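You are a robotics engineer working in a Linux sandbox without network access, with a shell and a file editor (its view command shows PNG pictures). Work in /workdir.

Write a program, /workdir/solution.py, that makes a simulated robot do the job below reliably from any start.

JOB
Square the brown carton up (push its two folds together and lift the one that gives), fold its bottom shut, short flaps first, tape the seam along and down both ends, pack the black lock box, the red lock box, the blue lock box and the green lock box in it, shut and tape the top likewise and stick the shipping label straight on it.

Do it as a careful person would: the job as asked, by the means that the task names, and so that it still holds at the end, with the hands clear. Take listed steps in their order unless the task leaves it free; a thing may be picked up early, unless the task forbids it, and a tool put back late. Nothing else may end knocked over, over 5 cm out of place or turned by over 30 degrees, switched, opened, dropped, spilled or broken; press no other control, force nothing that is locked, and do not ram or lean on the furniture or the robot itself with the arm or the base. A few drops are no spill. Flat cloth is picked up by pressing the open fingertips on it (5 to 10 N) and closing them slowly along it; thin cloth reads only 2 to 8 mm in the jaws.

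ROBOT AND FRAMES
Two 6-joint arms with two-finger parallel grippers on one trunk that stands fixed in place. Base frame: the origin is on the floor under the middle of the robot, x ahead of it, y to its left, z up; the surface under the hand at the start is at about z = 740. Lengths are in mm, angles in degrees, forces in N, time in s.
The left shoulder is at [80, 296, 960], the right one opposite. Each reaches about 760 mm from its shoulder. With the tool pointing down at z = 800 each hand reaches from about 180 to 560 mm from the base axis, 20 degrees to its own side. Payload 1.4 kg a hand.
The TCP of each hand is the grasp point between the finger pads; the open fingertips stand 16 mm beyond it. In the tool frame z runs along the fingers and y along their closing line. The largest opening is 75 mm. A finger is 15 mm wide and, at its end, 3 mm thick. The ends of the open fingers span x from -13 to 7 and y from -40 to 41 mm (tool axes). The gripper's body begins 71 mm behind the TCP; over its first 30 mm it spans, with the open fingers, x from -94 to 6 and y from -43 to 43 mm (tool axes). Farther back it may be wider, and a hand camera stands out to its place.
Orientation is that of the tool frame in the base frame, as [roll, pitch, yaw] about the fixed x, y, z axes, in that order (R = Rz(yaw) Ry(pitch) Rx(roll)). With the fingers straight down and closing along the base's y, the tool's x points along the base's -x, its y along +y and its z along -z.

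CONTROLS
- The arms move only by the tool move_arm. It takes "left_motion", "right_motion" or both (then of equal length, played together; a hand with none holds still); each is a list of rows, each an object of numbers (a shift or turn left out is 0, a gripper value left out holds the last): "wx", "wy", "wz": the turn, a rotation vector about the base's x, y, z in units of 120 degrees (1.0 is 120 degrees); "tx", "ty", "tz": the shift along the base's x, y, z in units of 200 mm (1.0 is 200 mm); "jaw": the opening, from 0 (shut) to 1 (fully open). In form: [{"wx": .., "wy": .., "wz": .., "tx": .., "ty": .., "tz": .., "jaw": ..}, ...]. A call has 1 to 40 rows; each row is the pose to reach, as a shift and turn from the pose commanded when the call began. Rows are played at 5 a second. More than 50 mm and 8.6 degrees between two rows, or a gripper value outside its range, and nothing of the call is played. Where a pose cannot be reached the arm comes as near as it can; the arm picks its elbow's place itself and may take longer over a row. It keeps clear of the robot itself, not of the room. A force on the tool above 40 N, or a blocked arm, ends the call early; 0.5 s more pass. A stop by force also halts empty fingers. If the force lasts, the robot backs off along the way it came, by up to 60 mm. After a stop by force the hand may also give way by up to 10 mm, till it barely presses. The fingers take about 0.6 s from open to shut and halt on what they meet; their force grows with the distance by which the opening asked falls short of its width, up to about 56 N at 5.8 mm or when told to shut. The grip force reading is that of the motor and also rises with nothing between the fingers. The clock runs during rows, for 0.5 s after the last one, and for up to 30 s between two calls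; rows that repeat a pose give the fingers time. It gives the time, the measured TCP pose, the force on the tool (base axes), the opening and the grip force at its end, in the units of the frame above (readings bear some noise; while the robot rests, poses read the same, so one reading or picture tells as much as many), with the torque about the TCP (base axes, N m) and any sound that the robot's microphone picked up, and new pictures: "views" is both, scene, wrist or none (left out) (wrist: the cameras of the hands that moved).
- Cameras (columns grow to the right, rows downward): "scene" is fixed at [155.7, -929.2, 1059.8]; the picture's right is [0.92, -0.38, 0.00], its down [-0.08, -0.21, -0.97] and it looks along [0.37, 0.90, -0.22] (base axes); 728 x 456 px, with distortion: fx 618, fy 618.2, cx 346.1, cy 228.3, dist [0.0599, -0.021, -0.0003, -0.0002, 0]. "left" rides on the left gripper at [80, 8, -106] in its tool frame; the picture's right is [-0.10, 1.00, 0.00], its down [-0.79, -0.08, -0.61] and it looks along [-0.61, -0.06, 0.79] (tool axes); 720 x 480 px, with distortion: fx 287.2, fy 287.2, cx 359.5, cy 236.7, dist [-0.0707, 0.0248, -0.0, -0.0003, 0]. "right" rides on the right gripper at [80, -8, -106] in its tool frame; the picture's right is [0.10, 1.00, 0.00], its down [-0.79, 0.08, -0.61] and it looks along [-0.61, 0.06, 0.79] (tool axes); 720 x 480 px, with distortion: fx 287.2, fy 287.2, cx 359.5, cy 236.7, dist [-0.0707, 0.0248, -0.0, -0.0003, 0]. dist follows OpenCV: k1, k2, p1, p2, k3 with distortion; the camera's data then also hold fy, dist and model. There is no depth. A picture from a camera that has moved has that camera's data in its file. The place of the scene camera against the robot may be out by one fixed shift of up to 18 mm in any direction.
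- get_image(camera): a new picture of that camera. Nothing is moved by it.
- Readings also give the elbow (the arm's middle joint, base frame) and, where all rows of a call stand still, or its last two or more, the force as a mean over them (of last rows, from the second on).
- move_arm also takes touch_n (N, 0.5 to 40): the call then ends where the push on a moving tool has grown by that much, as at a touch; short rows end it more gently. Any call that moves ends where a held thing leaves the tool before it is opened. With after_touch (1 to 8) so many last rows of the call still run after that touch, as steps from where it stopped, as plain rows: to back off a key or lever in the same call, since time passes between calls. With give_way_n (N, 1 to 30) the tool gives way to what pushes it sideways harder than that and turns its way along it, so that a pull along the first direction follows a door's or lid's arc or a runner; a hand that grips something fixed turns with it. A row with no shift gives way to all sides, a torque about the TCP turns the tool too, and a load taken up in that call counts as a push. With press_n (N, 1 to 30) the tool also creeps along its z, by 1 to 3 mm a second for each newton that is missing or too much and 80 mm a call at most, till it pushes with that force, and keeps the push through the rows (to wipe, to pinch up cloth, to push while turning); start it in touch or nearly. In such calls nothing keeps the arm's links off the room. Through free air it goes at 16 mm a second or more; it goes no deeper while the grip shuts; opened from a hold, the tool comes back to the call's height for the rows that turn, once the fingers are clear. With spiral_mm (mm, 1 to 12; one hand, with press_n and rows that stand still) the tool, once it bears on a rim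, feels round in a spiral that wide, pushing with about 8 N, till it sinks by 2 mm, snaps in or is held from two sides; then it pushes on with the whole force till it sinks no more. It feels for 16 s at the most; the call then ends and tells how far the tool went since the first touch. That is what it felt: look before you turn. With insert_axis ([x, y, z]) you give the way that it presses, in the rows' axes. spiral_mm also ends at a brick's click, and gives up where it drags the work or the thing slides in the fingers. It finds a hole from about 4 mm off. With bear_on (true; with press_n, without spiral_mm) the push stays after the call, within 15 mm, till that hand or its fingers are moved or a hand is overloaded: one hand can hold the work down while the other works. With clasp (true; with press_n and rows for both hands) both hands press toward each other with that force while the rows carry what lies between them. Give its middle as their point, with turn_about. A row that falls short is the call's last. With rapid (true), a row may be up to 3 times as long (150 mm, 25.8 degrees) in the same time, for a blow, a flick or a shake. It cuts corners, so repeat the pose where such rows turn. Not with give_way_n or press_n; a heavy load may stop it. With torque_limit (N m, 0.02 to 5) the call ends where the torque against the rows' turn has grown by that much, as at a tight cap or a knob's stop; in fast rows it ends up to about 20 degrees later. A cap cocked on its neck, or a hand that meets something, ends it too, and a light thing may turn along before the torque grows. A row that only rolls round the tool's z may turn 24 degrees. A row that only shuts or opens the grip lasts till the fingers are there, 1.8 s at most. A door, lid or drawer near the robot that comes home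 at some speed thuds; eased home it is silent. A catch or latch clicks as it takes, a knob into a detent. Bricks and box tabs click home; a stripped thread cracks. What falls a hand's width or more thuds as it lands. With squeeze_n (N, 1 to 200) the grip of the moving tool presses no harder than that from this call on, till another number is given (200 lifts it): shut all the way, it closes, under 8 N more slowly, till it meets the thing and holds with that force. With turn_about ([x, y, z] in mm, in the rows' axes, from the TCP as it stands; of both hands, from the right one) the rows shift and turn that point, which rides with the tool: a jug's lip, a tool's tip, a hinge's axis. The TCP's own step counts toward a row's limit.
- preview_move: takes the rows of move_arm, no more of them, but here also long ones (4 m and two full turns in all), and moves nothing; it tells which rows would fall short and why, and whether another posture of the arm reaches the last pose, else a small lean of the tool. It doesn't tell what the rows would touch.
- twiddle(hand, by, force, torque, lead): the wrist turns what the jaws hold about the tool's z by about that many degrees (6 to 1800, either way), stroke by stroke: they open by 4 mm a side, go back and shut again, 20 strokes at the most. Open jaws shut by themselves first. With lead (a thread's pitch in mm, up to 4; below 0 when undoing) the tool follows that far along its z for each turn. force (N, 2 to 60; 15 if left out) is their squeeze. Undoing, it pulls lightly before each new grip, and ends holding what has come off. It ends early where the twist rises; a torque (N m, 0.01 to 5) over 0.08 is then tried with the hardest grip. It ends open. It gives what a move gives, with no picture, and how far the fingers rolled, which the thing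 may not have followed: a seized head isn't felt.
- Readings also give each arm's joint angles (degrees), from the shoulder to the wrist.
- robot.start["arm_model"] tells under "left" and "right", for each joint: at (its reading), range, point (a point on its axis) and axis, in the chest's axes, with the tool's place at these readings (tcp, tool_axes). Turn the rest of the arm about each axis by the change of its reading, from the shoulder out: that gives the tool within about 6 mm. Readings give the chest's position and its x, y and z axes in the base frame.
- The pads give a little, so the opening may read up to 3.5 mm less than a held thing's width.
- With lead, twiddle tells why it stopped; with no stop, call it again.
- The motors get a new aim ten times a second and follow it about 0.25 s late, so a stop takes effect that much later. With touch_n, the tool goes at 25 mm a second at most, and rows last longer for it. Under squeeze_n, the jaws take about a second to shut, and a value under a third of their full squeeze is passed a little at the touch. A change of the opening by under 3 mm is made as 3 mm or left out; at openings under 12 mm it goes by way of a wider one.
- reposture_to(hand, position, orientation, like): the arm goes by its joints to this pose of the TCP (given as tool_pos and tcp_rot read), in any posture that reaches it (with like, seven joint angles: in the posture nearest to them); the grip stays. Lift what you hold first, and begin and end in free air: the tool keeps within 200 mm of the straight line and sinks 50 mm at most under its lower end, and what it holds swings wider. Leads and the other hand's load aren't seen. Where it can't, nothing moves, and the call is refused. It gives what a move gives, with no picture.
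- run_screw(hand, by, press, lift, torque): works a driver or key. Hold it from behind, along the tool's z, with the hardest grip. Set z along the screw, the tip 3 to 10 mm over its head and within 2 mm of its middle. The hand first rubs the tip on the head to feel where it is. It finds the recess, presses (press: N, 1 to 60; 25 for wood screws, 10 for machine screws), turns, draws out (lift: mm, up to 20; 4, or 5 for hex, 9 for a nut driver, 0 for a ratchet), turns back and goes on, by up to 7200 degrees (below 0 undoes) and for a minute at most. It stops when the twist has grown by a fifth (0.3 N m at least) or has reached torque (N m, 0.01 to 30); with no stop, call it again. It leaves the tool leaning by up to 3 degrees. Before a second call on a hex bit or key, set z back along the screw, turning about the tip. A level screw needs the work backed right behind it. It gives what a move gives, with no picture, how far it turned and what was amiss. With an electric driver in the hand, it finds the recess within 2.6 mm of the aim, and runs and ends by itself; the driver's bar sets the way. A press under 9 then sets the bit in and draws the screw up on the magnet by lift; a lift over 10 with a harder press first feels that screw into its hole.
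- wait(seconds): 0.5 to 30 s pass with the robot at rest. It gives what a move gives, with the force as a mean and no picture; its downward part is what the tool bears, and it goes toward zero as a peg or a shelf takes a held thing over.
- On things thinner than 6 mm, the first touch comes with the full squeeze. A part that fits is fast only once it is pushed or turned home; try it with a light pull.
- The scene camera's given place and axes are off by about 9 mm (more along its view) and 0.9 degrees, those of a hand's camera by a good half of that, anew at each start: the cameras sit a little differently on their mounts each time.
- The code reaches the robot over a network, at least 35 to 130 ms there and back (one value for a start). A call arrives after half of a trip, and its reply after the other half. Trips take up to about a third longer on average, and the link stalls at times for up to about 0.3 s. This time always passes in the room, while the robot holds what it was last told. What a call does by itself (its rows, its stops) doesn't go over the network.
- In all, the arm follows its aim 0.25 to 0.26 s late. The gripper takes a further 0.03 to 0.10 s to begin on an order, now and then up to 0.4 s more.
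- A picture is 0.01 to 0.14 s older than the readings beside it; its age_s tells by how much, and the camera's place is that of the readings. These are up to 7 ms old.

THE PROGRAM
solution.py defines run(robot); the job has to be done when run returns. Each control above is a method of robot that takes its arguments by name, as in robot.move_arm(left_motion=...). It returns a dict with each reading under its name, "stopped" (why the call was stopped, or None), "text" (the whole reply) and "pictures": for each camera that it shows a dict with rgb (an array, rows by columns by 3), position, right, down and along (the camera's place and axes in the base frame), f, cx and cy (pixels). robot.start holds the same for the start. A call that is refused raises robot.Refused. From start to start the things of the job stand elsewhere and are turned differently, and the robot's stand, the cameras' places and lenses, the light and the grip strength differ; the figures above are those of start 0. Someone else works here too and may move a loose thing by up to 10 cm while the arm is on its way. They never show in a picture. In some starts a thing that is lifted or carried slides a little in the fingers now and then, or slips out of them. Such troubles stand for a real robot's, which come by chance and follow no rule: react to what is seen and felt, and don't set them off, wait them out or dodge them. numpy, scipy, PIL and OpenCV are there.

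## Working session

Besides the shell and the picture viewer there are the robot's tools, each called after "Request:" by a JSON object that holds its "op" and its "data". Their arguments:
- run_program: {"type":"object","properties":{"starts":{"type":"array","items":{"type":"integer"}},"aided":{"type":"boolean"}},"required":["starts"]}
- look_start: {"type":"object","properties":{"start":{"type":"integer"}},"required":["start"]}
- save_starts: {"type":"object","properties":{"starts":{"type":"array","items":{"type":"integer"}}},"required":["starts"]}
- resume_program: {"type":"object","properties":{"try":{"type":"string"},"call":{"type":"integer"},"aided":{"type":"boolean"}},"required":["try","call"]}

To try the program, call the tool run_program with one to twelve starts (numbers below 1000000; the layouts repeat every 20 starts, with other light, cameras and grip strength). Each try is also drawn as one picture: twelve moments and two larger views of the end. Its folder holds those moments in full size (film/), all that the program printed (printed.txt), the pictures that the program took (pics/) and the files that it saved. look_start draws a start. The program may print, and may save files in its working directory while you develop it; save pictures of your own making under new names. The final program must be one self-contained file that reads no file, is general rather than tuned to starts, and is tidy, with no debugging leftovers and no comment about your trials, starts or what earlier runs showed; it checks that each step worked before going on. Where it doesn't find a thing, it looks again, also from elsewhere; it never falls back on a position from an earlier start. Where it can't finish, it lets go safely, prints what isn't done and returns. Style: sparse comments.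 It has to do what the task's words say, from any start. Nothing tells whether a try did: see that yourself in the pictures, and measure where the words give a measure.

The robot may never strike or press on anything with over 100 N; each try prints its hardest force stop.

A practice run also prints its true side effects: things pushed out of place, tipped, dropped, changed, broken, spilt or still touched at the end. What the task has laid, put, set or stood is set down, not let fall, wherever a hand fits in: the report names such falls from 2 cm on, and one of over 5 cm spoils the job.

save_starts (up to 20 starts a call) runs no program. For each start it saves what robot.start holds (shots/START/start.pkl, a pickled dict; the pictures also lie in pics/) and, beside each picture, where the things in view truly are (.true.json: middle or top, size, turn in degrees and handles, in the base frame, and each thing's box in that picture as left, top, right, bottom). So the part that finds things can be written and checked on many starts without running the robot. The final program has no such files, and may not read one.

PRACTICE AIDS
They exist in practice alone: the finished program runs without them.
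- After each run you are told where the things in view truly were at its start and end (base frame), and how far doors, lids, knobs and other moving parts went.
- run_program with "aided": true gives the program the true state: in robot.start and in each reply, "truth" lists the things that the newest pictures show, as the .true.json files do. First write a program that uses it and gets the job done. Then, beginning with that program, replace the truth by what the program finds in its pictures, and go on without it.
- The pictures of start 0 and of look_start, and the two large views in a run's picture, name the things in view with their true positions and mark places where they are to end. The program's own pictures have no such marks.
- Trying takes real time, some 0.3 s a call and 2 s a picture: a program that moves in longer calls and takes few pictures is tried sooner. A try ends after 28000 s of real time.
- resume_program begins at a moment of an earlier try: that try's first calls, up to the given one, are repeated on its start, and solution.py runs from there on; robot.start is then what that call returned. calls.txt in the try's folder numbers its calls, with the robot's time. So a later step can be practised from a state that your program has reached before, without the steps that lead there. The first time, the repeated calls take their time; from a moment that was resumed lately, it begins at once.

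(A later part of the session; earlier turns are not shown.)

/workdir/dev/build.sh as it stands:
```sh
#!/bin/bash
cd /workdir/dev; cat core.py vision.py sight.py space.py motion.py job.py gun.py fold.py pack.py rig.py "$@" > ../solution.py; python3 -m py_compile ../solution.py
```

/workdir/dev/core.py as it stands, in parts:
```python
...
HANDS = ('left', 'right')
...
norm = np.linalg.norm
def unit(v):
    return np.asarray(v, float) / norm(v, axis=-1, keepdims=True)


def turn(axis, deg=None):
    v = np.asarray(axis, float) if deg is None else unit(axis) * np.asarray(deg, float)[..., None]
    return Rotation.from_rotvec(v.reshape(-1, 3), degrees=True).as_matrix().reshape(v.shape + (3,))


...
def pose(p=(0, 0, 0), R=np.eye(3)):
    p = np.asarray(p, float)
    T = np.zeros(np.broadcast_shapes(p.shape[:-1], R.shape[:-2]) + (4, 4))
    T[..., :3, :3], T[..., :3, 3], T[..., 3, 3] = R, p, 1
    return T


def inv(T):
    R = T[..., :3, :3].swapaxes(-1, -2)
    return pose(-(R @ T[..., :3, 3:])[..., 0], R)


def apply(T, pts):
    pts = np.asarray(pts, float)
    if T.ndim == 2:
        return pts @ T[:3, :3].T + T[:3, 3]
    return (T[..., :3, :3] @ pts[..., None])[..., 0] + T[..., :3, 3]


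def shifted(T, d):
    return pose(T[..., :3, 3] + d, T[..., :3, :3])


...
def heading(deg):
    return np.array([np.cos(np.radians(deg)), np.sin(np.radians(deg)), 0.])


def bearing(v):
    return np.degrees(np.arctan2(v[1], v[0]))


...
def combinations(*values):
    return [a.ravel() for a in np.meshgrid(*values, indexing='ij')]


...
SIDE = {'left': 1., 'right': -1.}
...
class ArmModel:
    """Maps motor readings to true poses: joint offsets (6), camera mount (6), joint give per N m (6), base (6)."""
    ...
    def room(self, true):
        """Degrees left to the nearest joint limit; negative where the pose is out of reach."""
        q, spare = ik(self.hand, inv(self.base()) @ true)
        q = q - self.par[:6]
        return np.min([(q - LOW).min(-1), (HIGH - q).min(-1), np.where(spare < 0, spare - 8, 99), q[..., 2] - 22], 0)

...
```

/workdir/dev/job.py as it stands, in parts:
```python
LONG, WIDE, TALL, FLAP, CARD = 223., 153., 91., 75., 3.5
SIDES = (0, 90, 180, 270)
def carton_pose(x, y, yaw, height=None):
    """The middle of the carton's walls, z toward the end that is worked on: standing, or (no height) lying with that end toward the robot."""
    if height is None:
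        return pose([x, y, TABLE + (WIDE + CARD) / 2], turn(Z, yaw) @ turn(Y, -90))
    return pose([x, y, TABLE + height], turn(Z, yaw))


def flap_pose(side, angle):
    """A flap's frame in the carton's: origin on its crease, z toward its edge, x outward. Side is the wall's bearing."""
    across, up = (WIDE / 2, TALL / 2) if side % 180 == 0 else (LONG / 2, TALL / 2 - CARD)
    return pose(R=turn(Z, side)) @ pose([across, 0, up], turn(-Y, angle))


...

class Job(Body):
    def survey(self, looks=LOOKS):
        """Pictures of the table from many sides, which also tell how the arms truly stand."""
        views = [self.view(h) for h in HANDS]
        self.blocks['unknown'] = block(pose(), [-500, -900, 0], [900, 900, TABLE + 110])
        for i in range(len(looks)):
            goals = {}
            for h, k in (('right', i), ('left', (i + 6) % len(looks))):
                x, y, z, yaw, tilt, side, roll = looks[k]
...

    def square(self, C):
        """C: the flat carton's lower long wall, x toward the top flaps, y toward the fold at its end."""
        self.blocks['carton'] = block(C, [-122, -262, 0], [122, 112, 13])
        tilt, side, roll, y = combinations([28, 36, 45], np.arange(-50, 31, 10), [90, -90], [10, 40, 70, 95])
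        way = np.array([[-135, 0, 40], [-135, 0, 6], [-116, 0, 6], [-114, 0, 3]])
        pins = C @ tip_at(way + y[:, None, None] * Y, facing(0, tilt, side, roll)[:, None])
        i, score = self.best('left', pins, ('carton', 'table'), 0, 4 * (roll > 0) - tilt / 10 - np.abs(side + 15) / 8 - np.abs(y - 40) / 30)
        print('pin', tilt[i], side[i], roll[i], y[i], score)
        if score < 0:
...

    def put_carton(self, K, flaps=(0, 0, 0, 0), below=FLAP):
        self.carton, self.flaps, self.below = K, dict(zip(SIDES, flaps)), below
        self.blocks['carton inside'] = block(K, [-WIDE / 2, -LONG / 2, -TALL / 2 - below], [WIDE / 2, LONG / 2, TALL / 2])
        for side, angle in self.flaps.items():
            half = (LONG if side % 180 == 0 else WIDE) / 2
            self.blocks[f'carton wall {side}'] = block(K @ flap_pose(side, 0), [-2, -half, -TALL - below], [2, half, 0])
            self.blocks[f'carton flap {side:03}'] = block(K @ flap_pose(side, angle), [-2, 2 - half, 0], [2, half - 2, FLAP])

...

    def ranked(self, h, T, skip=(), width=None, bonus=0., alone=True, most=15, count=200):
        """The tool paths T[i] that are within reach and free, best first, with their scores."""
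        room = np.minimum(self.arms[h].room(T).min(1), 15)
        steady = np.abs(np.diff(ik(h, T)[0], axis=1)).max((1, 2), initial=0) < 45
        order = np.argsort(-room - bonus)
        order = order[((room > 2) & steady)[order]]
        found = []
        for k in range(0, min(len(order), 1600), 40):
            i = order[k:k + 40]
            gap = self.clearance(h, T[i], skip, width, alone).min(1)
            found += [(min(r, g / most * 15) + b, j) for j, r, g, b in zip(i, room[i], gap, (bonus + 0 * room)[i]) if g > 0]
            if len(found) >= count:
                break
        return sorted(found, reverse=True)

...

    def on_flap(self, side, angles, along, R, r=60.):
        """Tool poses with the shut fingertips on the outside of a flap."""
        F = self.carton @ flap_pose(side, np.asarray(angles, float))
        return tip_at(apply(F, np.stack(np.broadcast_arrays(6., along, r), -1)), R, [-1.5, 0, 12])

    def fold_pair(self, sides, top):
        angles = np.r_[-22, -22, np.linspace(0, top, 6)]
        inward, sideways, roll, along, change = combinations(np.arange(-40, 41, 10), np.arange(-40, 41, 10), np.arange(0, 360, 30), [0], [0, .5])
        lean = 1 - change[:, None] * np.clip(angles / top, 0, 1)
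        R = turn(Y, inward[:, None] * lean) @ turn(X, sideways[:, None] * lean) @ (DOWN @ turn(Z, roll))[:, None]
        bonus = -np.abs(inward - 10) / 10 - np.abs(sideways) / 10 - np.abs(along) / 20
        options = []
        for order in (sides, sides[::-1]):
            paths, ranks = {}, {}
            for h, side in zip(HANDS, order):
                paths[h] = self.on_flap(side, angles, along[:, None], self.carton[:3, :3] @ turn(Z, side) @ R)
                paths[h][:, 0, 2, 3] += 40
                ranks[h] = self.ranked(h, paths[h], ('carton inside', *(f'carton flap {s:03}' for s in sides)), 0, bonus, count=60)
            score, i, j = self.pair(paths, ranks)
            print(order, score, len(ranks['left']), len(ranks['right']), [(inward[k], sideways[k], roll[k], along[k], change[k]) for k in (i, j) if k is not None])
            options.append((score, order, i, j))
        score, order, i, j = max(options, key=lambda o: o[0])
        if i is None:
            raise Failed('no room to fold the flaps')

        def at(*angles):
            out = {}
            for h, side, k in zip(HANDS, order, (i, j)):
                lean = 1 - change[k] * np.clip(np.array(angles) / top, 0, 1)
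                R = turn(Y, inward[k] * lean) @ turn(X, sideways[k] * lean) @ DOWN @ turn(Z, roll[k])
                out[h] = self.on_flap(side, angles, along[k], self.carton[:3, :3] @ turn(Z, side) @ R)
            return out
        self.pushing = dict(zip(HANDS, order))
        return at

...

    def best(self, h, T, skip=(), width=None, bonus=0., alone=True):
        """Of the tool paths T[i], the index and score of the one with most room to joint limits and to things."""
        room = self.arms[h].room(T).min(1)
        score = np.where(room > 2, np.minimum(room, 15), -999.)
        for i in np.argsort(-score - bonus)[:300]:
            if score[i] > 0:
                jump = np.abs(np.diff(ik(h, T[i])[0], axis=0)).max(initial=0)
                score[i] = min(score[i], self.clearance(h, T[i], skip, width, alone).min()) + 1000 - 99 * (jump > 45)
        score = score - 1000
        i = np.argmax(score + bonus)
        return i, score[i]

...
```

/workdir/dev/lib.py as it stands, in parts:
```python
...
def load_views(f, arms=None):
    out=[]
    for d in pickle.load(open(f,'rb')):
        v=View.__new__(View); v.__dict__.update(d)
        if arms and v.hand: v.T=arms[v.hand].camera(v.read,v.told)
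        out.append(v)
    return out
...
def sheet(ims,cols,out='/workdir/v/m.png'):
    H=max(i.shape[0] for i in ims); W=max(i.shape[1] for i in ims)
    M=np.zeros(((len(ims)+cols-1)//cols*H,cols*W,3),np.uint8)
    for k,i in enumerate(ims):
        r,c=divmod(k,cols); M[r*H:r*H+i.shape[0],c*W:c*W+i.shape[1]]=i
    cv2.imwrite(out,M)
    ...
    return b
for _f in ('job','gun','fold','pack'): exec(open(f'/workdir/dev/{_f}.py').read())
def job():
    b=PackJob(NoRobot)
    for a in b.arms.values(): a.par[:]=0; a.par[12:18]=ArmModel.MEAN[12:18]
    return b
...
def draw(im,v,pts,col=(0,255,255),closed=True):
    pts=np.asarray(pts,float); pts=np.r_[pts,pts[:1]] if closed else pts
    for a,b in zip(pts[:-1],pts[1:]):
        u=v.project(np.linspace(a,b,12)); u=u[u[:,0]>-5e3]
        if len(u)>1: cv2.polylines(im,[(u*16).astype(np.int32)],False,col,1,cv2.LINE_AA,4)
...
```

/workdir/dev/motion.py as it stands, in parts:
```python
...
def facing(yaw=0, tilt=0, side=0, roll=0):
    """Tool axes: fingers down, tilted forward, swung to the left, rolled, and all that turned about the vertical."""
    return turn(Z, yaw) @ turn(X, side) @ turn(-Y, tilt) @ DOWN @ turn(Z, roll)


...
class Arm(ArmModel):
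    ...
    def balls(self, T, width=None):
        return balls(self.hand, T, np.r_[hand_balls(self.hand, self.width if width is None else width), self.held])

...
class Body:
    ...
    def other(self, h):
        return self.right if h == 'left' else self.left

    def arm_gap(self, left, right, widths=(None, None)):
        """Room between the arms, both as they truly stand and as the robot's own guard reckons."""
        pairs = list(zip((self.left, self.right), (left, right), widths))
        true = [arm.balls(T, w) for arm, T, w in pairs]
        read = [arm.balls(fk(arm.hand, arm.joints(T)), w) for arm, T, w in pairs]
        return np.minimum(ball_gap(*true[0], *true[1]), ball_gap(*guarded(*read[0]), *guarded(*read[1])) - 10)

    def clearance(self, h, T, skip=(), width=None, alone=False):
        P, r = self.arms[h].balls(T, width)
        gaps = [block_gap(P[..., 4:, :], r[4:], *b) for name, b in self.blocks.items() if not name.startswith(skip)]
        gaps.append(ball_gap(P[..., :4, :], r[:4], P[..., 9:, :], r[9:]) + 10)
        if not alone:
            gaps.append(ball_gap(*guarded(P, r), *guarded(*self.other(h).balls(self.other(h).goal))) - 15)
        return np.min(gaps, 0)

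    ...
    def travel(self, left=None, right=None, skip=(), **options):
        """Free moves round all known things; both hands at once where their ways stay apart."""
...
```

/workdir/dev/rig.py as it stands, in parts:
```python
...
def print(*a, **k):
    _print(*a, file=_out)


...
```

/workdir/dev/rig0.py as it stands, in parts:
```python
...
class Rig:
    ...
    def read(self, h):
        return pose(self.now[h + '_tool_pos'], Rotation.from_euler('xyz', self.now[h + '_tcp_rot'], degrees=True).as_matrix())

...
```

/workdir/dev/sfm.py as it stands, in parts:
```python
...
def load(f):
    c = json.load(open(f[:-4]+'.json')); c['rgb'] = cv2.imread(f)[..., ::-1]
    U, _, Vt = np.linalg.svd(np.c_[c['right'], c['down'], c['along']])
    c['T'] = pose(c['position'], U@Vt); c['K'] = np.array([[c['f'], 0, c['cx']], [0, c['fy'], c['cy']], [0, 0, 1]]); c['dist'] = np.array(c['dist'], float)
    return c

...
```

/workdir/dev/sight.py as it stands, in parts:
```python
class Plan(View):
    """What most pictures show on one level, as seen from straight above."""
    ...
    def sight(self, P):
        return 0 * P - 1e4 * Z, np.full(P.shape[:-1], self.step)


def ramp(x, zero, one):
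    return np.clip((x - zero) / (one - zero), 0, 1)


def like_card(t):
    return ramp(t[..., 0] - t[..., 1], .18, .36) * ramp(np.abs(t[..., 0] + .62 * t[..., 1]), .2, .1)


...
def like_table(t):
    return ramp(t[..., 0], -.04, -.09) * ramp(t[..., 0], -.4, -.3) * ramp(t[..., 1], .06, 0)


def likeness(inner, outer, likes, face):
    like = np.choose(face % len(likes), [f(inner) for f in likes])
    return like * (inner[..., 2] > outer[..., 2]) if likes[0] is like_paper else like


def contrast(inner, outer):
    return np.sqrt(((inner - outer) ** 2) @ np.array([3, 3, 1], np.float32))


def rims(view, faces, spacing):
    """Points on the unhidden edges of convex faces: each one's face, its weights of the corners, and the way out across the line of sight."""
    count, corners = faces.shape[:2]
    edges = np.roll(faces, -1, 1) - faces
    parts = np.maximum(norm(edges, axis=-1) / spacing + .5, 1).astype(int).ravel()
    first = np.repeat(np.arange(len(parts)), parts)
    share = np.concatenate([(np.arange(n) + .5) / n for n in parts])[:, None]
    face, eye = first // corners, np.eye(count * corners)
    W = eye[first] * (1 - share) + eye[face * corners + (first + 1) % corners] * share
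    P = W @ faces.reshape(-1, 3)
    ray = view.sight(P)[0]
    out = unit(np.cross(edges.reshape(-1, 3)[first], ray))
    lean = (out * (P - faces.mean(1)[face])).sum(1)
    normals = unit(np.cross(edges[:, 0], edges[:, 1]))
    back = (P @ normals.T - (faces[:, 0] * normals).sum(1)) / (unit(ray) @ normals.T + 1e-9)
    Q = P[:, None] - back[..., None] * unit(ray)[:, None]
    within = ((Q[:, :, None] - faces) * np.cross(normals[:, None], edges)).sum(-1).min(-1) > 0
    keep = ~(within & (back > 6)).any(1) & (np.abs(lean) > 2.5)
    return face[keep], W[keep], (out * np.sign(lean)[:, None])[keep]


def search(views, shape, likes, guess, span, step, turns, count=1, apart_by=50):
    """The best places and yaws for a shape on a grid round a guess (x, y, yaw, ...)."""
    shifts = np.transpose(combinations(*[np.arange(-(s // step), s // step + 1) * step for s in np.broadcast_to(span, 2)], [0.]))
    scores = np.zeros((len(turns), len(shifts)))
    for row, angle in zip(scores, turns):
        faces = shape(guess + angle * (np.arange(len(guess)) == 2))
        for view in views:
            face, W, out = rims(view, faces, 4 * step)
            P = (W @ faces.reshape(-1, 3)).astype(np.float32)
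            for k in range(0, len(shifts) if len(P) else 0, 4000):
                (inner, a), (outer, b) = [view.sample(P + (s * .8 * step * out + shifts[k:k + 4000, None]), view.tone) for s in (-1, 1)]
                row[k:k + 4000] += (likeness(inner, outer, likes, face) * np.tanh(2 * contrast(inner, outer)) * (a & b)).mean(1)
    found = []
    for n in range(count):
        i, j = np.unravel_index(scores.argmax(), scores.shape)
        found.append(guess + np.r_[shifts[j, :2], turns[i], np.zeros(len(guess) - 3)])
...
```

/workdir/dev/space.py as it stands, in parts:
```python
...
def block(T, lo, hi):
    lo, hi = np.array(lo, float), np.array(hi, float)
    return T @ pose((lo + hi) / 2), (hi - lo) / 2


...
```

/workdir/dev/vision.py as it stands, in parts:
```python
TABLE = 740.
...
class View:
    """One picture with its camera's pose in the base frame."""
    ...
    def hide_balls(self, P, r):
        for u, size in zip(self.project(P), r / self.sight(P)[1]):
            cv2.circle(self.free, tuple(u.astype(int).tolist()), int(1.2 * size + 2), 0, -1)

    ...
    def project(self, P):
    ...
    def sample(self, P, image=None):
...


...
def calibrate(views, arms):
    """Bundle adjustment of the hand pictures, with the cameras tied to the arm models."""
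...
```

View /workdir/v/m.png

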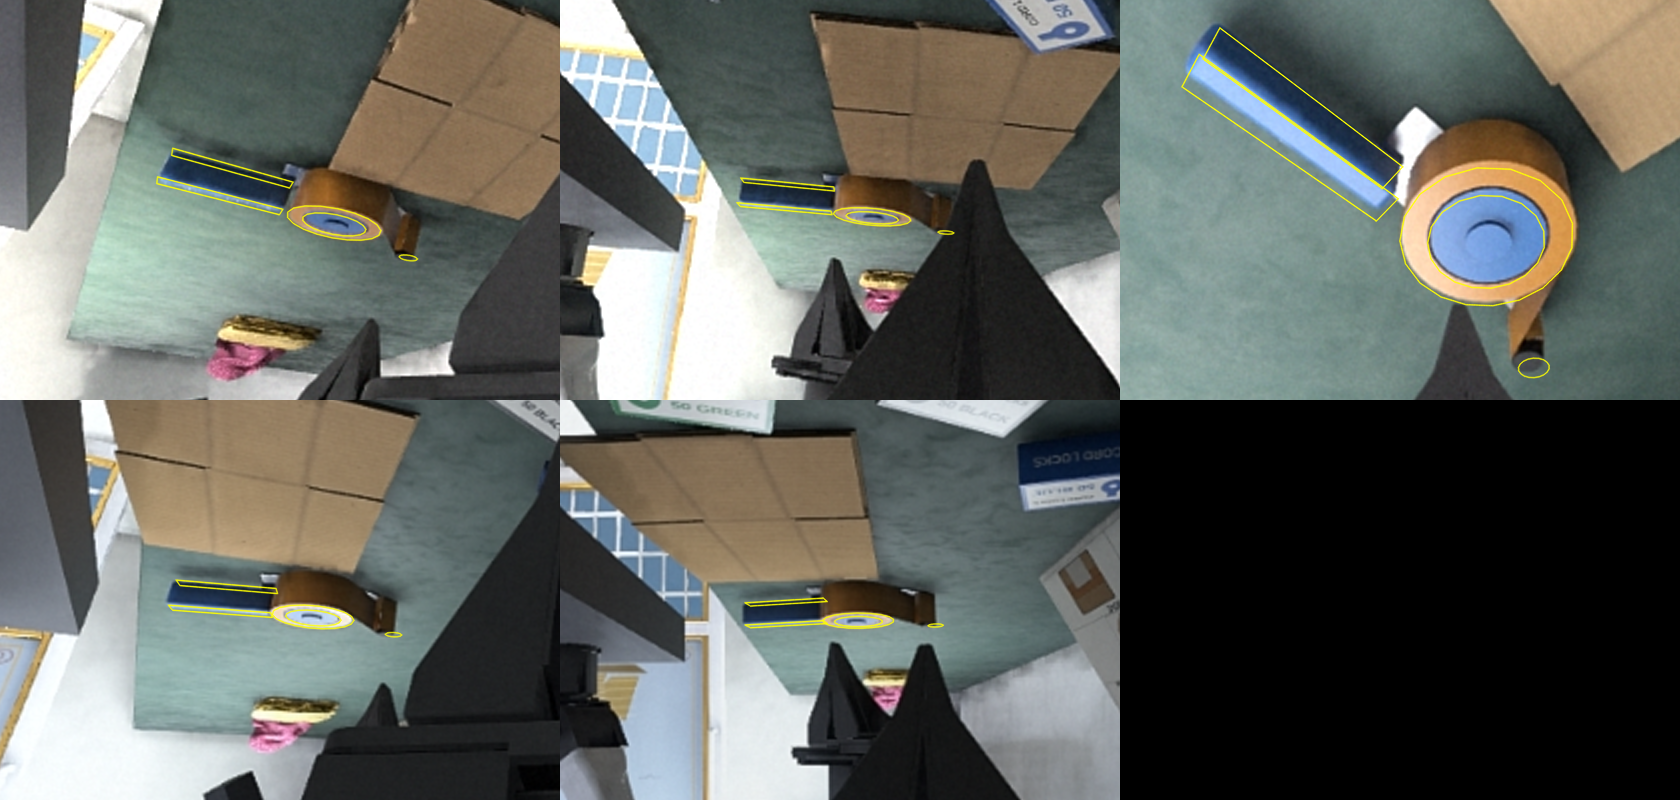

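```bash
cd /workdir/dev; python3 - <<'E'
s=open('sight.py').read()
a=s.index('def likeness('); 
s=s[:a]+'''def contrast(inner, outer):
    return np.sqrt(((inner - outer) ** 2) @ np.array([3, 3, 1], np.float32))


class Shape:
    """A thing as convex faces that follow from some values (first x, y, yaw), each face with the colour to be expected on it."""

    def __init__(self, faces, likes, step, doubt=(30, 30, 20)):
        self.faces = faces if callable(faces) else lambda p: apply(place(p), np.array(faces))
        self.likes, self.step, self.doubt = likes, step, np.array(doubt, float)

    def likeness(self, face, inner, outer):
        like = np.choose(np.minimum(face, len(self.likes) - 1), [f(inner) for f in self.likes])
        return like * (inner[..., 2] > outer[..., 2]) if self.likes[0] is like_paper else like

    def rims(self, view, faces, spacing):
        """Points on the outlines in view: each one's face, its weights of the corners, and the way out across the line of sight."""
        count, corners = faces.shape[:2]
        edges = np.roll(faces, -1, 1) - faces
        parts = np.maximum(norm(edges, axis=-1) / spacing + .5, 1).astype(int).ravel()
        first = np.repeat(np.arange(len(parts)), parts)
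        share = np.concatenate([(np.arange(n) + .5) / n for n in parts])[:, None]
        face, eye = first // corners, np.eye(count * corners)
        W = eye[first] * (1 - share) + eye[face * corners + (first + 1) % corners] * share
        P = W @ faces.reshape(-1, 3)
        ray = unit(view.sight(P)[0])
        out = unit(np.cross(edges.reshape(-1, 3)[first], ray) + 1e-9)
        lean = (out * (P - faces.mean(1)[face])).sum(1)
        out *= np.sign(lean)[:, None]
        P = P + 3 * out
        normals = unit(np.cross(edges[:, 0], edges[:, corners // 4]))
        back = (P @ normals.T - (faces[:, 0] * normals).sum(1)) / (ray @ normals.T + 1e-9)
        Q = P[:, None] - back[..., None] * ray[:, None]
        within = ((Q[:, :, None] - faces) * np.cross(normals[:, None], edges)).sum(-1).min(-1) > 0
        kind = np.minimum(np.arange(count), len(self.likes) - 1)
        keep = ~(within & (back > np.where(kind[face, None] == kind, -20, 8))).any(1) & (np.abs(lean) > 2)
        return face[keep], W[keep], out[keep]

    def search(self, views, guess, span, turns, count=1):
        """The best places and yaws on a grid round a guess."""
        shifts = np.transpose(combinations(*[np.arange(-(s // self.step), s // self.step + 1) * self.step for s in np.broadcast_to(span, 2)], [0.]))
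        scores = np.zeros((len(turns), len(shifts)))
        for row, angle in zip(scores, turns):
            faces = self.faces(guess + angle * (np.arange(len(guess)) == 2))
            for view in views:
                face, W, out = self.rims(view, faces, 4 * self.step)
                P = W @ faces.reshape(-1, 3)
                for k in range(0, len(shifts) if len(P) else 0, 4000):
                    (inner, a), (outer, b) = [view.sample(P + s * self.step * out + shifts[k:k + 4000, None], view.tone) for s in (-.8, .8)]
                    row[k:k + 4000] += (self.likeness(face, inner, outer) * np.tanh(2 * contrast(inner, outer)) * (a & b)).mean(1)
        found = []
        for n in range(count):
            i, j = np.unravel_index(scores.argmax(), scores.shape)
            found.append(guess + np.r_[shifts[j, :2], turns[i], np.zeros(len(guess) - 3)])
            scores[:, norm(shifts - shifts[j], axis=1) < 35] = -1
        return found

    def fit(self, views, guess):
        """Draws the outlines onto the edges in the pictures. Gives the values, the share of the outline in view that was met, and the length met."""
        p, spacing = np.array(guess, float), min(self.step, 8)
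        across = np.linspace(-1, 1, 33)[:, None]
        for reach in np.geomspace(1.3 * self.step, 2, 5):
            faces, rows = self.faces(p), []
            for view in views:
                face, W, out = self.rims(view, faces, spacing)
                if not len(face):
                    continue
                P = W @ faces.reshape(-1, 3)
                pixel = view.sight(P)[1]
                t, half = (reach + pixel) * across, np.maximum(pixel, reach / 14)
                (deep, _), (inner, a), (outer, b) = [view.sample(P + (t + s * half)[..., None] * out, view.tone) for s in (-2.2, -1, 1)]
                edge = contrast(inner, outer) * self.likeness(face, deep, outer)
                peak = np.argmax(np.sqrt(edge) * (1 - .5 * across ** 2), 0), np.arange(len(P))
                near = np.maximum(edge - .7 * edge[peak], 0) * (np.abs(t - t[peak]) < 2 * half)
                target = (P * out).sum(1) + (near * t).sum(0) / (near.sum(0) + 1e-9)
                strength = ramp(edge[peak], .04, .3) * (peak[0] % 32 > 0)
                rows.append([x[(a & b)[10:23].all(0)] for x in (W, out, target, strength, .4 + .6 * pixel)])
            if sum(len(r[0]) for r in rows) < 6:
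                return p, 0., 0.
            W, out, target, strength, noise = map(np.concatenate, zip(*rows))
            miss = lambda p: (W @ self.faces(p).reshape(-1, 3) * out).sum(1) - target
            J = np.array([miss(p + d) - miss(p - d) for d in .5 * np.eye(len(p))]).T
            for width in reach / np.array([1, 2, 3, 5]):
                r = miss(p)
                w = strength / (noise + width / 3) ** 2 / (1 + (r / (noise + width)) ** 2) ** 2 / 2
                p = p - np.linalg.solve(J.T * w @ J + np.diag(self.doubt ** -2), J.T @ (w * r) + (p - guess) / self.doubt ** 2)
        met = ramp(strength, 0, .4) * ramp(np.abs(miss(p)) / noise, 4, 2)
        return p, met.mean(), met.sum() * spacing


def place(p, z=TABLE):
    return pose([p[0], p[1], z], turn(Z, p[2]))


def placing(T):
    return np.array([T[0, 3], T[1, 3], bearing(T[:3, 0])])


def rectangle(x0, x1, y0, y1, z=0.):
    return np.array([[x0, y0, z], [x1, y0, z], [x1, y1, z], [x0, y1, z]], float)


def ring(corners, parts=4):
    return np.linspace(corners, np.roll(corners, -1, 0), parts, endpoint=False, axis=1).reshape(-1, 3)


def circle(x, y, z, radius):
    return np.array([[x, y, z] + radius * heading(a) for a in np.arange(16) * 22.5])


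BOX_TOP = Shape([rectangle(-43, 43, -23.3, 23.3, 36)], [like_paper], 5)
LABEL_TOP = Shape([rectangle(-38, 38, -57, 57, 75)], [like_paper], 6)
FLAT_CARTON = Shape([rectangle(-119, 119, -40, 109, 9), rectangle(-122, 122, -261, -40, 11)], [like_card], 12)
GUN = Shape([circle(35, 7, 53, 54.5), circle(35, 7, 53, 37), ring(rectangle(-152, -27, -28, -10, 45))] +
            [ring(rectangle(-152, -27, 13, 45, y)[:, [0, 2, 1]]) for y in (-28, -10)], [like_tape, like_blue, like_blue], 8)
BOX_TONES = {'black': (0, 0), 'red': (.75, -.05), 'blue': (-.33, .45), 'green': (-.45, -.27)}


def box_colour(views, B):
    border = apply(B, ring(rectangle(-45.5, 45.5, -26, 26, 36), 10))[None]
    tones = np.concatenate([t[m] for t, m in (v.sample(border, v.tone) for v in views)] + [np.zeros((1, 3))])
    return min(BOX_TONES, key=lambda c: np.median(norm(tones[:, :2] - BOX_TONES[c], axis=1)))
'''
open('sight.py','w').write(s)

s=open('job.py').read()
a=s.index('    def fold_pair('); b=s.index('    def best(')
s=s[:a]+s[b:]
a=s.index('LOOKS = '); b=s.index('    def square(')
s=s[:a]+'class Job(Seeing):\n'+s[b:]
a=s.index('    def put_carton('); b=s.index('    def on_flap(')
moved=s[a:b]; s=s[:a]+s[b:]
a=s.index('class Job'); head=s[:a]; s='\n\n'+s[a:]
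open('job.py','w').write(s)
a=moved.index('    def ranked(')
m=open('motion.py').read(); m=m.rstrip('\n')+'\n\n'+moved[a:].rstrip('\n')+'\n'; open('motion.py','w').write(m)
open('/tmp/head.txt','w').write(head); open('/tmp/put.txt','w').write(moved[:a])
E
cat /tmp/head.txt > find.py; cat >> find.py <<'E'
def carton_shape(lying, below, shut=False):
    """Values: x, y, yaw, how far the walls are out of square, and the angles of the four flaps."""
    def faces(p):
        c, s = np.cos(np.radians(p[3])), np.sin(np.radians(p[3]))
        out = []
        for side, angle in zip(SIDES, p[4:]):
            half, F = (LONG if side % 180 == 0 else WIDE) / 2, flap_pose(side, 0)
            low = F[2, 3] + TALL / 2 + below - CARD * (side % 180 > 0 and below == FLAP)
            out += [apply(F, rectangle(-low, 0, -half - 1.5, half + 1.5, CARD / 2)[:, ::-1]),
                    apply(flap_pose(side, angle), rectangle(0, FLAP, 2 - half, half - 2, CARD / 2 * shut)[:, ::-1])]
        K = shifted(carton_pose(*p[:3]), (c - 1) * WIDE / 2 * Z) if lying else carton_pose(*p[:3], TALL / 2 + below)
        return apply(K, np.array(out) @ np.array([[c, s, 0], Y, Z]))
    return Shape(faces, [like_card], 12, [30, 30, 15, 15 if lying else 3 if below == FLAP else .5] + [2 if shut else 12] * 4)


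LOOKS = ((330, 330, 1010, 0, 12, 0, 0), (300, 400, 1000, 40, 15, 0, 0), (330, 300, 980, -50, 20, 0, 0), (400, 330, 950, -75, 40, 0, 0),
         (380, 200, 930, -17, 5, 0, 100), (430, 200, 980, -20, 30, -25, 0), (500, 100, 940, -24, 45, 0, 90), (380, 60, 960, -30, 20, 10, 0),
         (320, 120, 1030, -10, 30, 0, 0), (420, 120, 960, 35, 25, 0, 0), (370, 40, 920, -40, 5, 0, -100), (480, 40, 940, -32, 45, 0, -90),
         (330, 240, 920, 0, 25, -30, 0), (370, 440, 1000, 25, 0, 0, 0), (200, 550, 1030, 60, -5, 0, 0))
BOX = np.array([95., 56., 36.])
COLOURS = ('black', 'red', 'blue', 'green')


class Seeing(Body):
    """Knows where the things are, and looks for them."""

    def seen(self):
        views = [self.view(h) for h in HANDS if h in self.reply.get('pictures', {})]
        for view in views:
            view.hide_balls(*self.other(view.hand).balls(self.other(view.hand).now))
        return views

    def sweep(self, looks):
        views = []
        for i in range(len(looks)):
            goals = {}
            for h, k in (('right', i), ('left', (i + len(looks) // 2) % len(looks))):
                x, y, z, yaw, tilt, side, roll = looks[k]
                s = SIDE[h]
                goals[h] = pose([x, y * s, z], facing(yaw * s, tilt, side * s, roll * s))
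            self.travel(**goals, hold=2, jaw={h: 0 for h in HANDS}, views='wrist')
            views += self.seen()
        return views

    def survey(self):
        """Pictures of the table from many sides, which also tell how the arms truly stand."""
        self.blocks['unknown'] = block(pose(), [-500, -900, 0], [900, 900, TABLE + 110])
        views = self.seen() + self.sweep(LOOKS)
        del self.blocks['unknown']
        self.fit = calibrate(views, self.arms)
        return views

    def put_box(self, colour, B):
        self.boxes[colour] = B
        self.blocks[colour] = block(B, [-BOX[0] / 2, -BOX[1] / 2, 0], BOX * [.5, .5, 1])

    def put_gun(self, F):
        self.gun = F
        self.blocks['gun roll'] = block(F, [-19, -47, 0], [89, 61, 58])
        self.blocks['gun handle'] = block(F, [-153, -31, 0], [0, -7, 48])
        self.blocks['gun head'] = block(F, [60, -64, 0], [154, -20, 58])

    def put_label(self, F):
        self.label = F
        self.blocks['feeder'] = block(F, [-60, -33, 0], [60, 86, 75])
        self.blocks['label'] = block(F, [-38, -57, 72], [38, 57, 76])

    def put_flat(self, C):
        self.flat = C
        self.blocks['carton'] = block(C, [-122, -262, 0], [122, 112, 13])

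E
cat /tmp/put.txt >> find.py
sed -i 's/motion.py job.py/motion.py find.py job.py/' build.sh; sed -i "s/for _f in ('job',/for _f in ('find','job',/" lib.py
cat > /tmp/a.py <<'E'
exec(open('/workdir/dev/lib.py').read())
b=job(); b.blocks['unknown'] = block(pose(), [-500, -900, 0], [900, 900, TABLE + 110])
P=lambda h,l:pose([l[0],l[1]*SIDE[h],l[2]],facing(l[3]*SIDE[h],l[4],l[5]*SIDE[h],l[6]*SIDE[h]))
b.blocks['leaf']=block(place([537,-563,-145]),[-210,-96,0],[210,96,265])
for off in (6,7,8):
  print(off,[int(b.arm_gap(P('left',LOOKS[(i+off)%15])[None],P('right',LOOKS[i])[None])[0]) for i in range(15)])
print([(int(b.right.room(P('right',l))),int(b.clearance('right',P('right',l),alone=True))) for l in LOOKS])
for run in ['062_start0']+[f'063_start{s}' for s in (1,5,8,11,16,18,19)]:
    V=load_views(f'/workdir/runs/{run}/views.pkl'); S=pickle.load(open(f'/workdir/runs/{run}/seen.pkl','rb'))
    p=GUN.search([Plan(V,792)],np.array([350,-400,0.]),(350,300),np.arange(-90,90,6))[0]
    p,q,n=GUN.fit(V,p); p,q,n=GUN.fit(V,p); t=S.get('blue tape gun')
    print(run,p,round(q,2),round(n),t and p-np.r_[t['centre'][:2],t['yaw']])
    A={h:ArmModel(h) for h in HANDS}; r=calibrate(V,A); Q=r['points']; Q=Q[Q[:,2]>TABLE+85]
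    pickle.dump(r['points'],open(f'/workdir/runs/{run}/points.pkl','wb'))
    if 'carton leaflet' in S:
        t=S['carton leaflet']; Q=apply(inv(place([*t['centre'][:2],t['yaw']])),r['points']); Q=Q[(np.abs(Q[:,0])<220)&(np.abs(Q[:,1])<120)&(Q[:,2]>10)]
        print('   leaflet',len(Q),np.polyfit(Q[:,2],Q[:,1],1).round(3).tolist(),Q.min(0),Q.max(0))
    else: print('   high',len(Q))
E
python3 /tmp/a.py
```

```text
6 [279, 293, 255, 300, 59, 150, 231, 292, 382, 285, 275, 193, 476, 414, 505]
7 [214, 339, 231, 222, 73, 357, 372, 350, 297, 339, 153, 256, 284, 489, 410]
8 [297, 339, 153, 256, 284, 489, 410, 214, 339, 231, 222, 73, 357, 372, 350]
[(16, 94), (21, 92), (23, 92), (17, 55), (26, 60), (42, 98), (33, 50), (31, 86), (29, 56), (22, 93), (24, 50), (32, 50), (40, 35), (1, 33), (-5, 64)]
062_start0 [ 469.6 -411.9    8.7] 0.79 8453 [ 9.6  5.1 -5.3]
   high 24
063_start1 [ 392.3 -352.8   -4.4] 0.86 9318 [ 1.3  6.2 -9.4]
   high 15
063_start5 [ 575.7 -460.1   25.6] 0.83 9968 [ 7.7  2.9 -5.4]
   high 0
063_start8 [ 439.2 -544.6   -2.9] 0.82 7522 [ 0.2  7.4 -6.9]
   high 18
063_start11 [ 495.9 -123.9  -96. ] 0.23 5662 [376.9 413.1 -79. ]
   leaflet 80 [0.57, -96.187] [-198.5 -117.1   12.5] [140.4  -5.  159.9]
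063_start16 [ 374.  -451.1    7.5] 0.77 7462 [-4.   9.9 -7.5]
   leaflet 214 [0.574, -100.264] [-206.8 -108.8   12.7] [147.8  46.6 113.2]
063_start18 [ 564.7 -489.5    4.6] 0.93 11053 None
   high 0
063_start19 [ 657.7 -145.2  -76.6] 0.14 3337 [541.7 386.8 -42.6]
   leaflet 17 [0.523, -100.419] [-215.7  -98.8   10.4] [ 78.9 -41.1 108.4]
```

```bash
cd /workdir/dev; cat > /tmp/a.py <<'E'
exec(open('/workdir/dev/lib.py').read())
def faces(p):
    cx,cy,z,R,r,x0,y0,y1,z0,z1,zh=p[3:]
    return apply(place(p),np.array([circle(cx,cy,z,R),circle(cx,cy,zh,r),ring(rectangle(x0,-27,y0,y1,z1))]+[ring(rectangle(x0,-27,z0,z1,y)[:,[0,2,1]]) for y in (y0,y1)]))
G=Shape(faces,[like_tape,like_blue,like_blue],5,[.1,.1,.1]+[5]*11)
ims=[]
for run,off in (('062_start0',[5,-2,1]),('063_start1',[1,-1.7,0]),('063_start5',[4,-5,.6]),('063_start8',[0,1,0]),('063_start16',[-1,2.2,-.8])):
    V=load_views(f'/workdir/runs/{run}/views.pkl'); t=pickle.load(open(f'/workdir/runs/{run}/seen.pkl','rb'))['blue tape gun']
    p=np.r_[np.r_[t['centre'][:2],t['yaw']]+off,35,7,53,54,37,-152,-28,-10,13,45,53]
    W=[v for v in V if norm(v.T[:3,3]-[*p[:2],790])<520]
    for k in range(3): p,q,n=G.fit(W,p)
    print(run,len(W),p[3:],round(q,2))
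    F=place(p); v=min([v for v in W if v.sample(apply(F,[[-80,-19,40],[35,7,54]])[None])[1].all()],key=lambda v:norm(v.T[:3,3]-F[:3,3]))
    u=v.project(apply(F,[[-160,-19,40],[-160,-19,0],[100,60,54],[150,-60,54],[35,70,0]])); u=u[u[:,0]>-999]; c=(u.min(0)+u.max(0))/2
    w=View.__new__(View); w.__dict__.update(v.__dict__); k=2.; o=c-[140,90]
    im=cv2.warpAffine(v.rgb[...,::-1],np.array([[k,0,-k*o[0]],[0,k,-k*o[1]]]),(560,360),flags=cv2.INTER_CUBIC); w.f=v.f*k; w.c=(v.c-o)*k
    for P in faces(p): draw(im,w,P)
    ims.append(im)
sheet(ims[:3],3)
E
python3 /tmp/a.py
```

```text
062_start0 15 [  40.9    9.    53.8   55.3   37.2 -148.4  -35.3   -7.6   14.8   29.8   53.8] 0.92
063_start1 17 [  36.2    9.1   53.4   55.1   37.2 -151.4  -28.9   -7.2   15.4   43.3   53.5] 0.95
063_start5 8 [  41.5    9.2   54.4   55.8   37.4 -148.6  -26.5  -10.7   13.4   45.7   54.1] 0.92
063_start8 8 [  35.1    9.7   54.3   55.6   36.9 -154.9  -23.2   -7.2   16.    48.9   54.3] 1.0
063_start16 14 [  33.2   11.9   54.9   55.1   37.  -155.4  -24.9   -6.    15.9   46.2   54.9] 0.92
```

View /workdir/v/m.png

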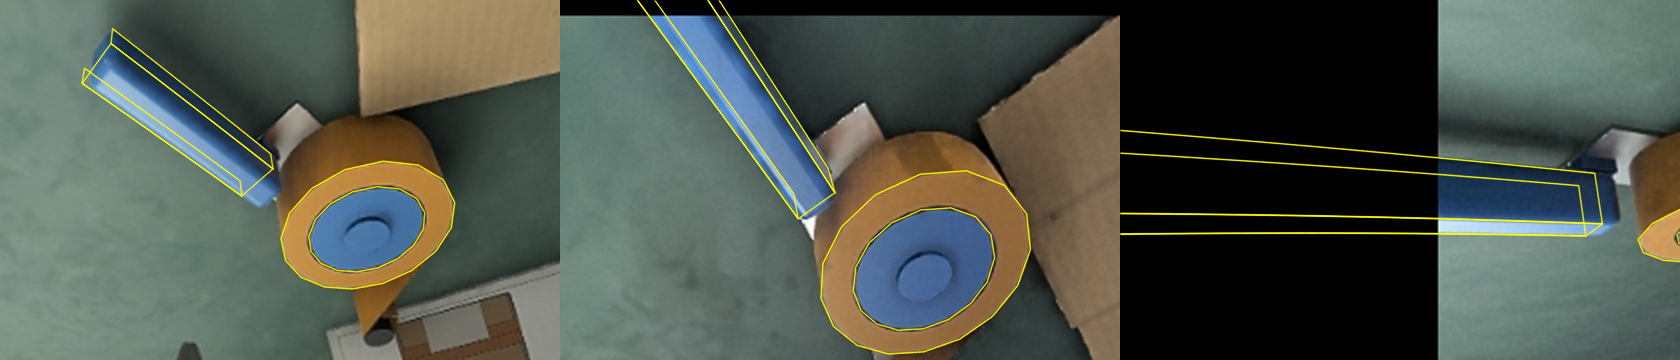

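```bash
cd /workdir/dev; python3 - <<'E'
s=open('sight.py').read()
s=s.replace("""        like = np.choose(np.minimum(face, len(self.likes) - 1), [f(inner) for f in self.likes])
        return like * (inner[..., 2] > outer[..., 2]) if self.likes[0] is like_paper else like
""","""        like = lambda t: np.choose(np.minimum(face, len(self.likes) - 1), [f(t) for f in self.likes])
        return like(inner) * (inner[..., 2] > outer[..., 2] if self.likes[0] is like_paper else 1 - .7 * like(outer))
""")
s=s.replace("""GUN = Shape([circle(35, 7, 53, 54.5), circle(35, 7, 53, 37), ring(rectangle(-152, -27, -28, -10, 45))] +
            [ring(rectangle(-152, -27, 13, 45, y)[:, [0, 2, 1]]) for y in (-28, -10)]""","""GUN = Shape([circle(35, 7, 54, 55.3), circle(35, 7, 54, 37.2), ring(rectangle(-154, -24, -29, -10, 46))] +
            [ring(rectangle(-154, -24, 15, 46, y)[:, [0, 2, 1]]) for y in (-29, -10)]""")
s=s.replace("(deep, _), (inner, a), (outer, b) = [view.sample(P + (t + s * half)[..., None] * out, view.tone) for s in (-2.2, -1, 1)]","(deep, _), (inner, a), (outer, b), (beyond, _) = [view.sample(P + (t + s * half)[..., None] * out, view.tone) for s in (-2.2, -1, 1, 2.2)]")
s=s.replace("self.likeness(face, deep, outer)","self.likeness(face, deep, beyond)")
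open('sight.py','w').write(s)
s=open('find.py').read()
s=s.replace("(370, 440, 1000, 25, 0, 0, 0), (200, 550, 1030, 60, -5, 0, 0))","(370, 440, 990, 25, 5, 0, 0), (190, 530, 1020, 55, 2, 0, 0))")
open('find.py','w').write(s)
E
cat > /tmp/a.py <<'E'
exec(open('/workdir/dev/lib.py').read())
b=job()
P=lambda h,l:pose([l[0],l[1]*SIDE[h],l[2]],facing(l[3]*SIDE[h],l[4],l[5]*SIDE[h],l[6]*SIDE[h]))
b.blocks['leaf']=block(place([537,-563,-145]),[-210,-96,0],[210,96,265])
print([(int(b.right.room(P('right',l))),int(b.clearance('right',P('right',l),alone=True))) for l in LOOKS[-2:]])
for run in ['062_start0']+[f'063_start{s}' for s in (1,5,8,16,18)]:
    V=load_views(f'/workdir/runs/{run}/views.pkl'); S=pickle.load(open(f'/workdir/runs/{run}/seen.pkl','rb'))
    p=GUN.search([Plan(V,792)],np.array([350,-400,0.]),(350,300),np.arange(-90,90,6))[0]; p0=p
    W=sorted([v for v in V if v.sample(apply(place(p),[[-80,-19,40],[35,7,54]])[None])[1].all()],key=lambda v:norm(v.T[:3,3]-[*p[:2],790]))[:4]
    p=GUN.search(W,p,16,np.arange(-18,19,3))[0]
    p,q,n=GUN.fit(W,p); t=S.get('blue tape gun')
    print(run,p0,p,round(q,2),round(n),t and p-np.r_[t['centre'][:2],t['yaw']])
E
python3 /tmp/a.py
```

```text
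[(10, 31), (4, 74)]
062_start0 [ 470. -408.    6.] [ 469.8 -415.3   14.8] 0.86 3892 [9.8 1.7 0.8]
063_start1 [ 390. -360.    0.] [ 392.7 -358.5    5.6] 0.9 3688 [1.7 0.5 0.6]
063_start5 [ 582. -456.   24.] [ 576.2 -463.2   31.8] 0.88 3901 [ 8.2 -0.2  0.8]
063_start8 [ 438. -536.  -18.] [ 439.3 -548.3    3.8] 0.88 3822 [ 0.3  3.7 -0.2]
063_start16 [ 374. -440.  -12.] [ 374.6 -455.    14.4] 0.86 3383 [-3.4  6.  -0.6]
063_start18 [ 566. -488.    0.] [ 564.5 -492.2   10. ] 0.96 3946 None
```

```bash
cd /workdir/dev; python3 - <<'E'
s=open('sight.py').read()
s=s.replace("BOX_TONES = ","LEAFLET = Shape([[[-210, -98, 2], [210, -98, 2], [210, 52, 262], [-210, 52, 262]]], [like_paper], 18)\nBOX_TONES = ")
s+='''

def table_outline(plan):
    mask = cv2.morphologyEx(((like_table(plan.tone) > .5) & (plan.free > 0)).astype(np.uint8), cv2.MORPH_OPEN, np.ones((9, 9)))
    count, parts, stats, _ = cv2.connectedComponentsWithStats(mask)
    large = np.isin(parts, 1 + np.flatnonzero(stats[1:, cv2.CC_STAT_AREA] > 4000))
    return cv2.convexHull(plan.grid[large][:, :2].astype(np.float32))
'''
open('sight.py','w').write(s)
E
cat > /tmp/a.py <<'E'
exec(open('/workdir/dev/lib.py').read())
import time
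ims=[]
for run in ['062_start0']+[f'063_start{s}' for s in (1,5,8,11,16,18,19)]:
    V=load_views(f'/workdir/runs/{run}/views.pkl'); S=pickle.load(open(f'/workdir/runs/{run}/seen.pkl','rb'))
    t0=time.time()
    W=[v for v in V if v.hand=='right'][::2]
    p=LEAFLET.search(W,np.array([680,-320,-110.]),(250,330),np.arange(-60,61,6))[0]
    p,q,n=LEAFLET.fit(V,p); t=S.get('carton leaflet')
    print(run,p,round(q,2),round(n),t and p-np.r_[t['centre'][:2],t['yaw']],round(time.time()-t0,1))
    plan=Plan(V,740,3.); H=table_outline(plan)
    im=np.dstack([like_table(plan.tone),like_card(plan.tone),plan.free*.3]); im=(im*255).astype(np.uint8)
    cv2.polylines(im,[plan.project(H[:,0]).astype(np.int32)],True,(0,255,255),1)
    cv2.polylines(im,[plan.project(LEAFLET.faces(p)[0]).astype(np.int32)],True,(255,255,255),1)
    ims.append(cv2.resize(im,None,fx=.62,fy=.62,interpolation=cv2.INTER_AREA))
sheet(ims,8)
E
python3 /tmp/a.py
```

```text
062_start0 [ 778.8 -287.2  -96.6] 0.68 12177 None 1.5
063_start1 [829.6 -94.9 -81.1] 0.66 12047 None 1.6
063_start5 [940.5 -34.2 -86. ] 0.41 7584 None 1.5
063_start8 [ 761.7 -340.4  -86.8] 0.72 12626 None 1.4
063_start11 [ 547.7 -436.4 -152.4] 0.71 8576 [ 3.7 -2.4  0.6] 1.5
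063_start16 [ 766.3 -151.3  -88.3] 0.72 14045 [ 1.3 -1.3 -0.3] 1.4
063_start18 [ 860.1 -239.8  -90.1] 0.71 11118 None 1.5
063_start19 [ 537.1 -563.5 -145.5] 0.76 7235 [ 0.1 -0.5 -0.5] 1.4
```

View /workdir/v/m.png

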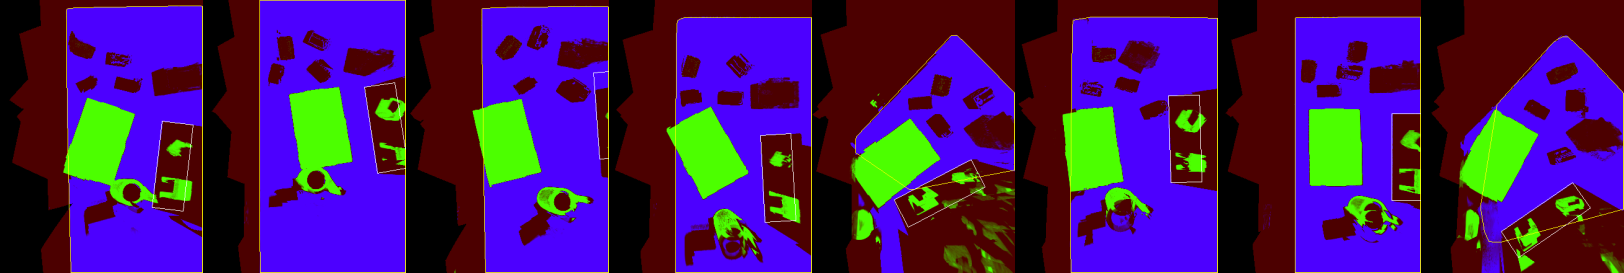

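```bash
cd /workdir; for r in runs/063_*; do echo $r $(stat -c '%w' $r/out.txt | cut -c12-19) $(stat -c '%y' $r/c001_left.png | cut -c12-19) $(stat -c '%y' $r/c013_left.png | cut -c12-19) $(stat -c '%y' $r/log2.pkl | cut -c12-19); done; du -sh runs; df -h /workdir | tail -1; ls runs/063_start1 | grep -v '^c0'
```

```text
runs/063_start1 00:31:31 00:31:38 00:32:37 00:33:40
runs/063_start11 00:31:12 00:31:20 00:32:19 00:33:37
runs/063_start16 00:30:53 00:30:59 00:32:03 00:33:23
runs/063_start18 00:31:28 00:31:35 00:32:31 00:33:42
runs/063_start19 00:30:51 00:30:56 00:32:03 00:33:19
runs/063_start5 00:30:53 00:30:59 00:32:04 00:33:18
runs/063_start8 00:30:45 00:30:52 00:32:01 00:33:14
1.4G	runs
/dev/vda        252G  2.9G   79G   4% /
calls.txt
film
film.png
log2.pkl
out.txt
pics
points.pkl
printed.txt
seen.pkl
shots.pkl
solution.py
views.pkl
```

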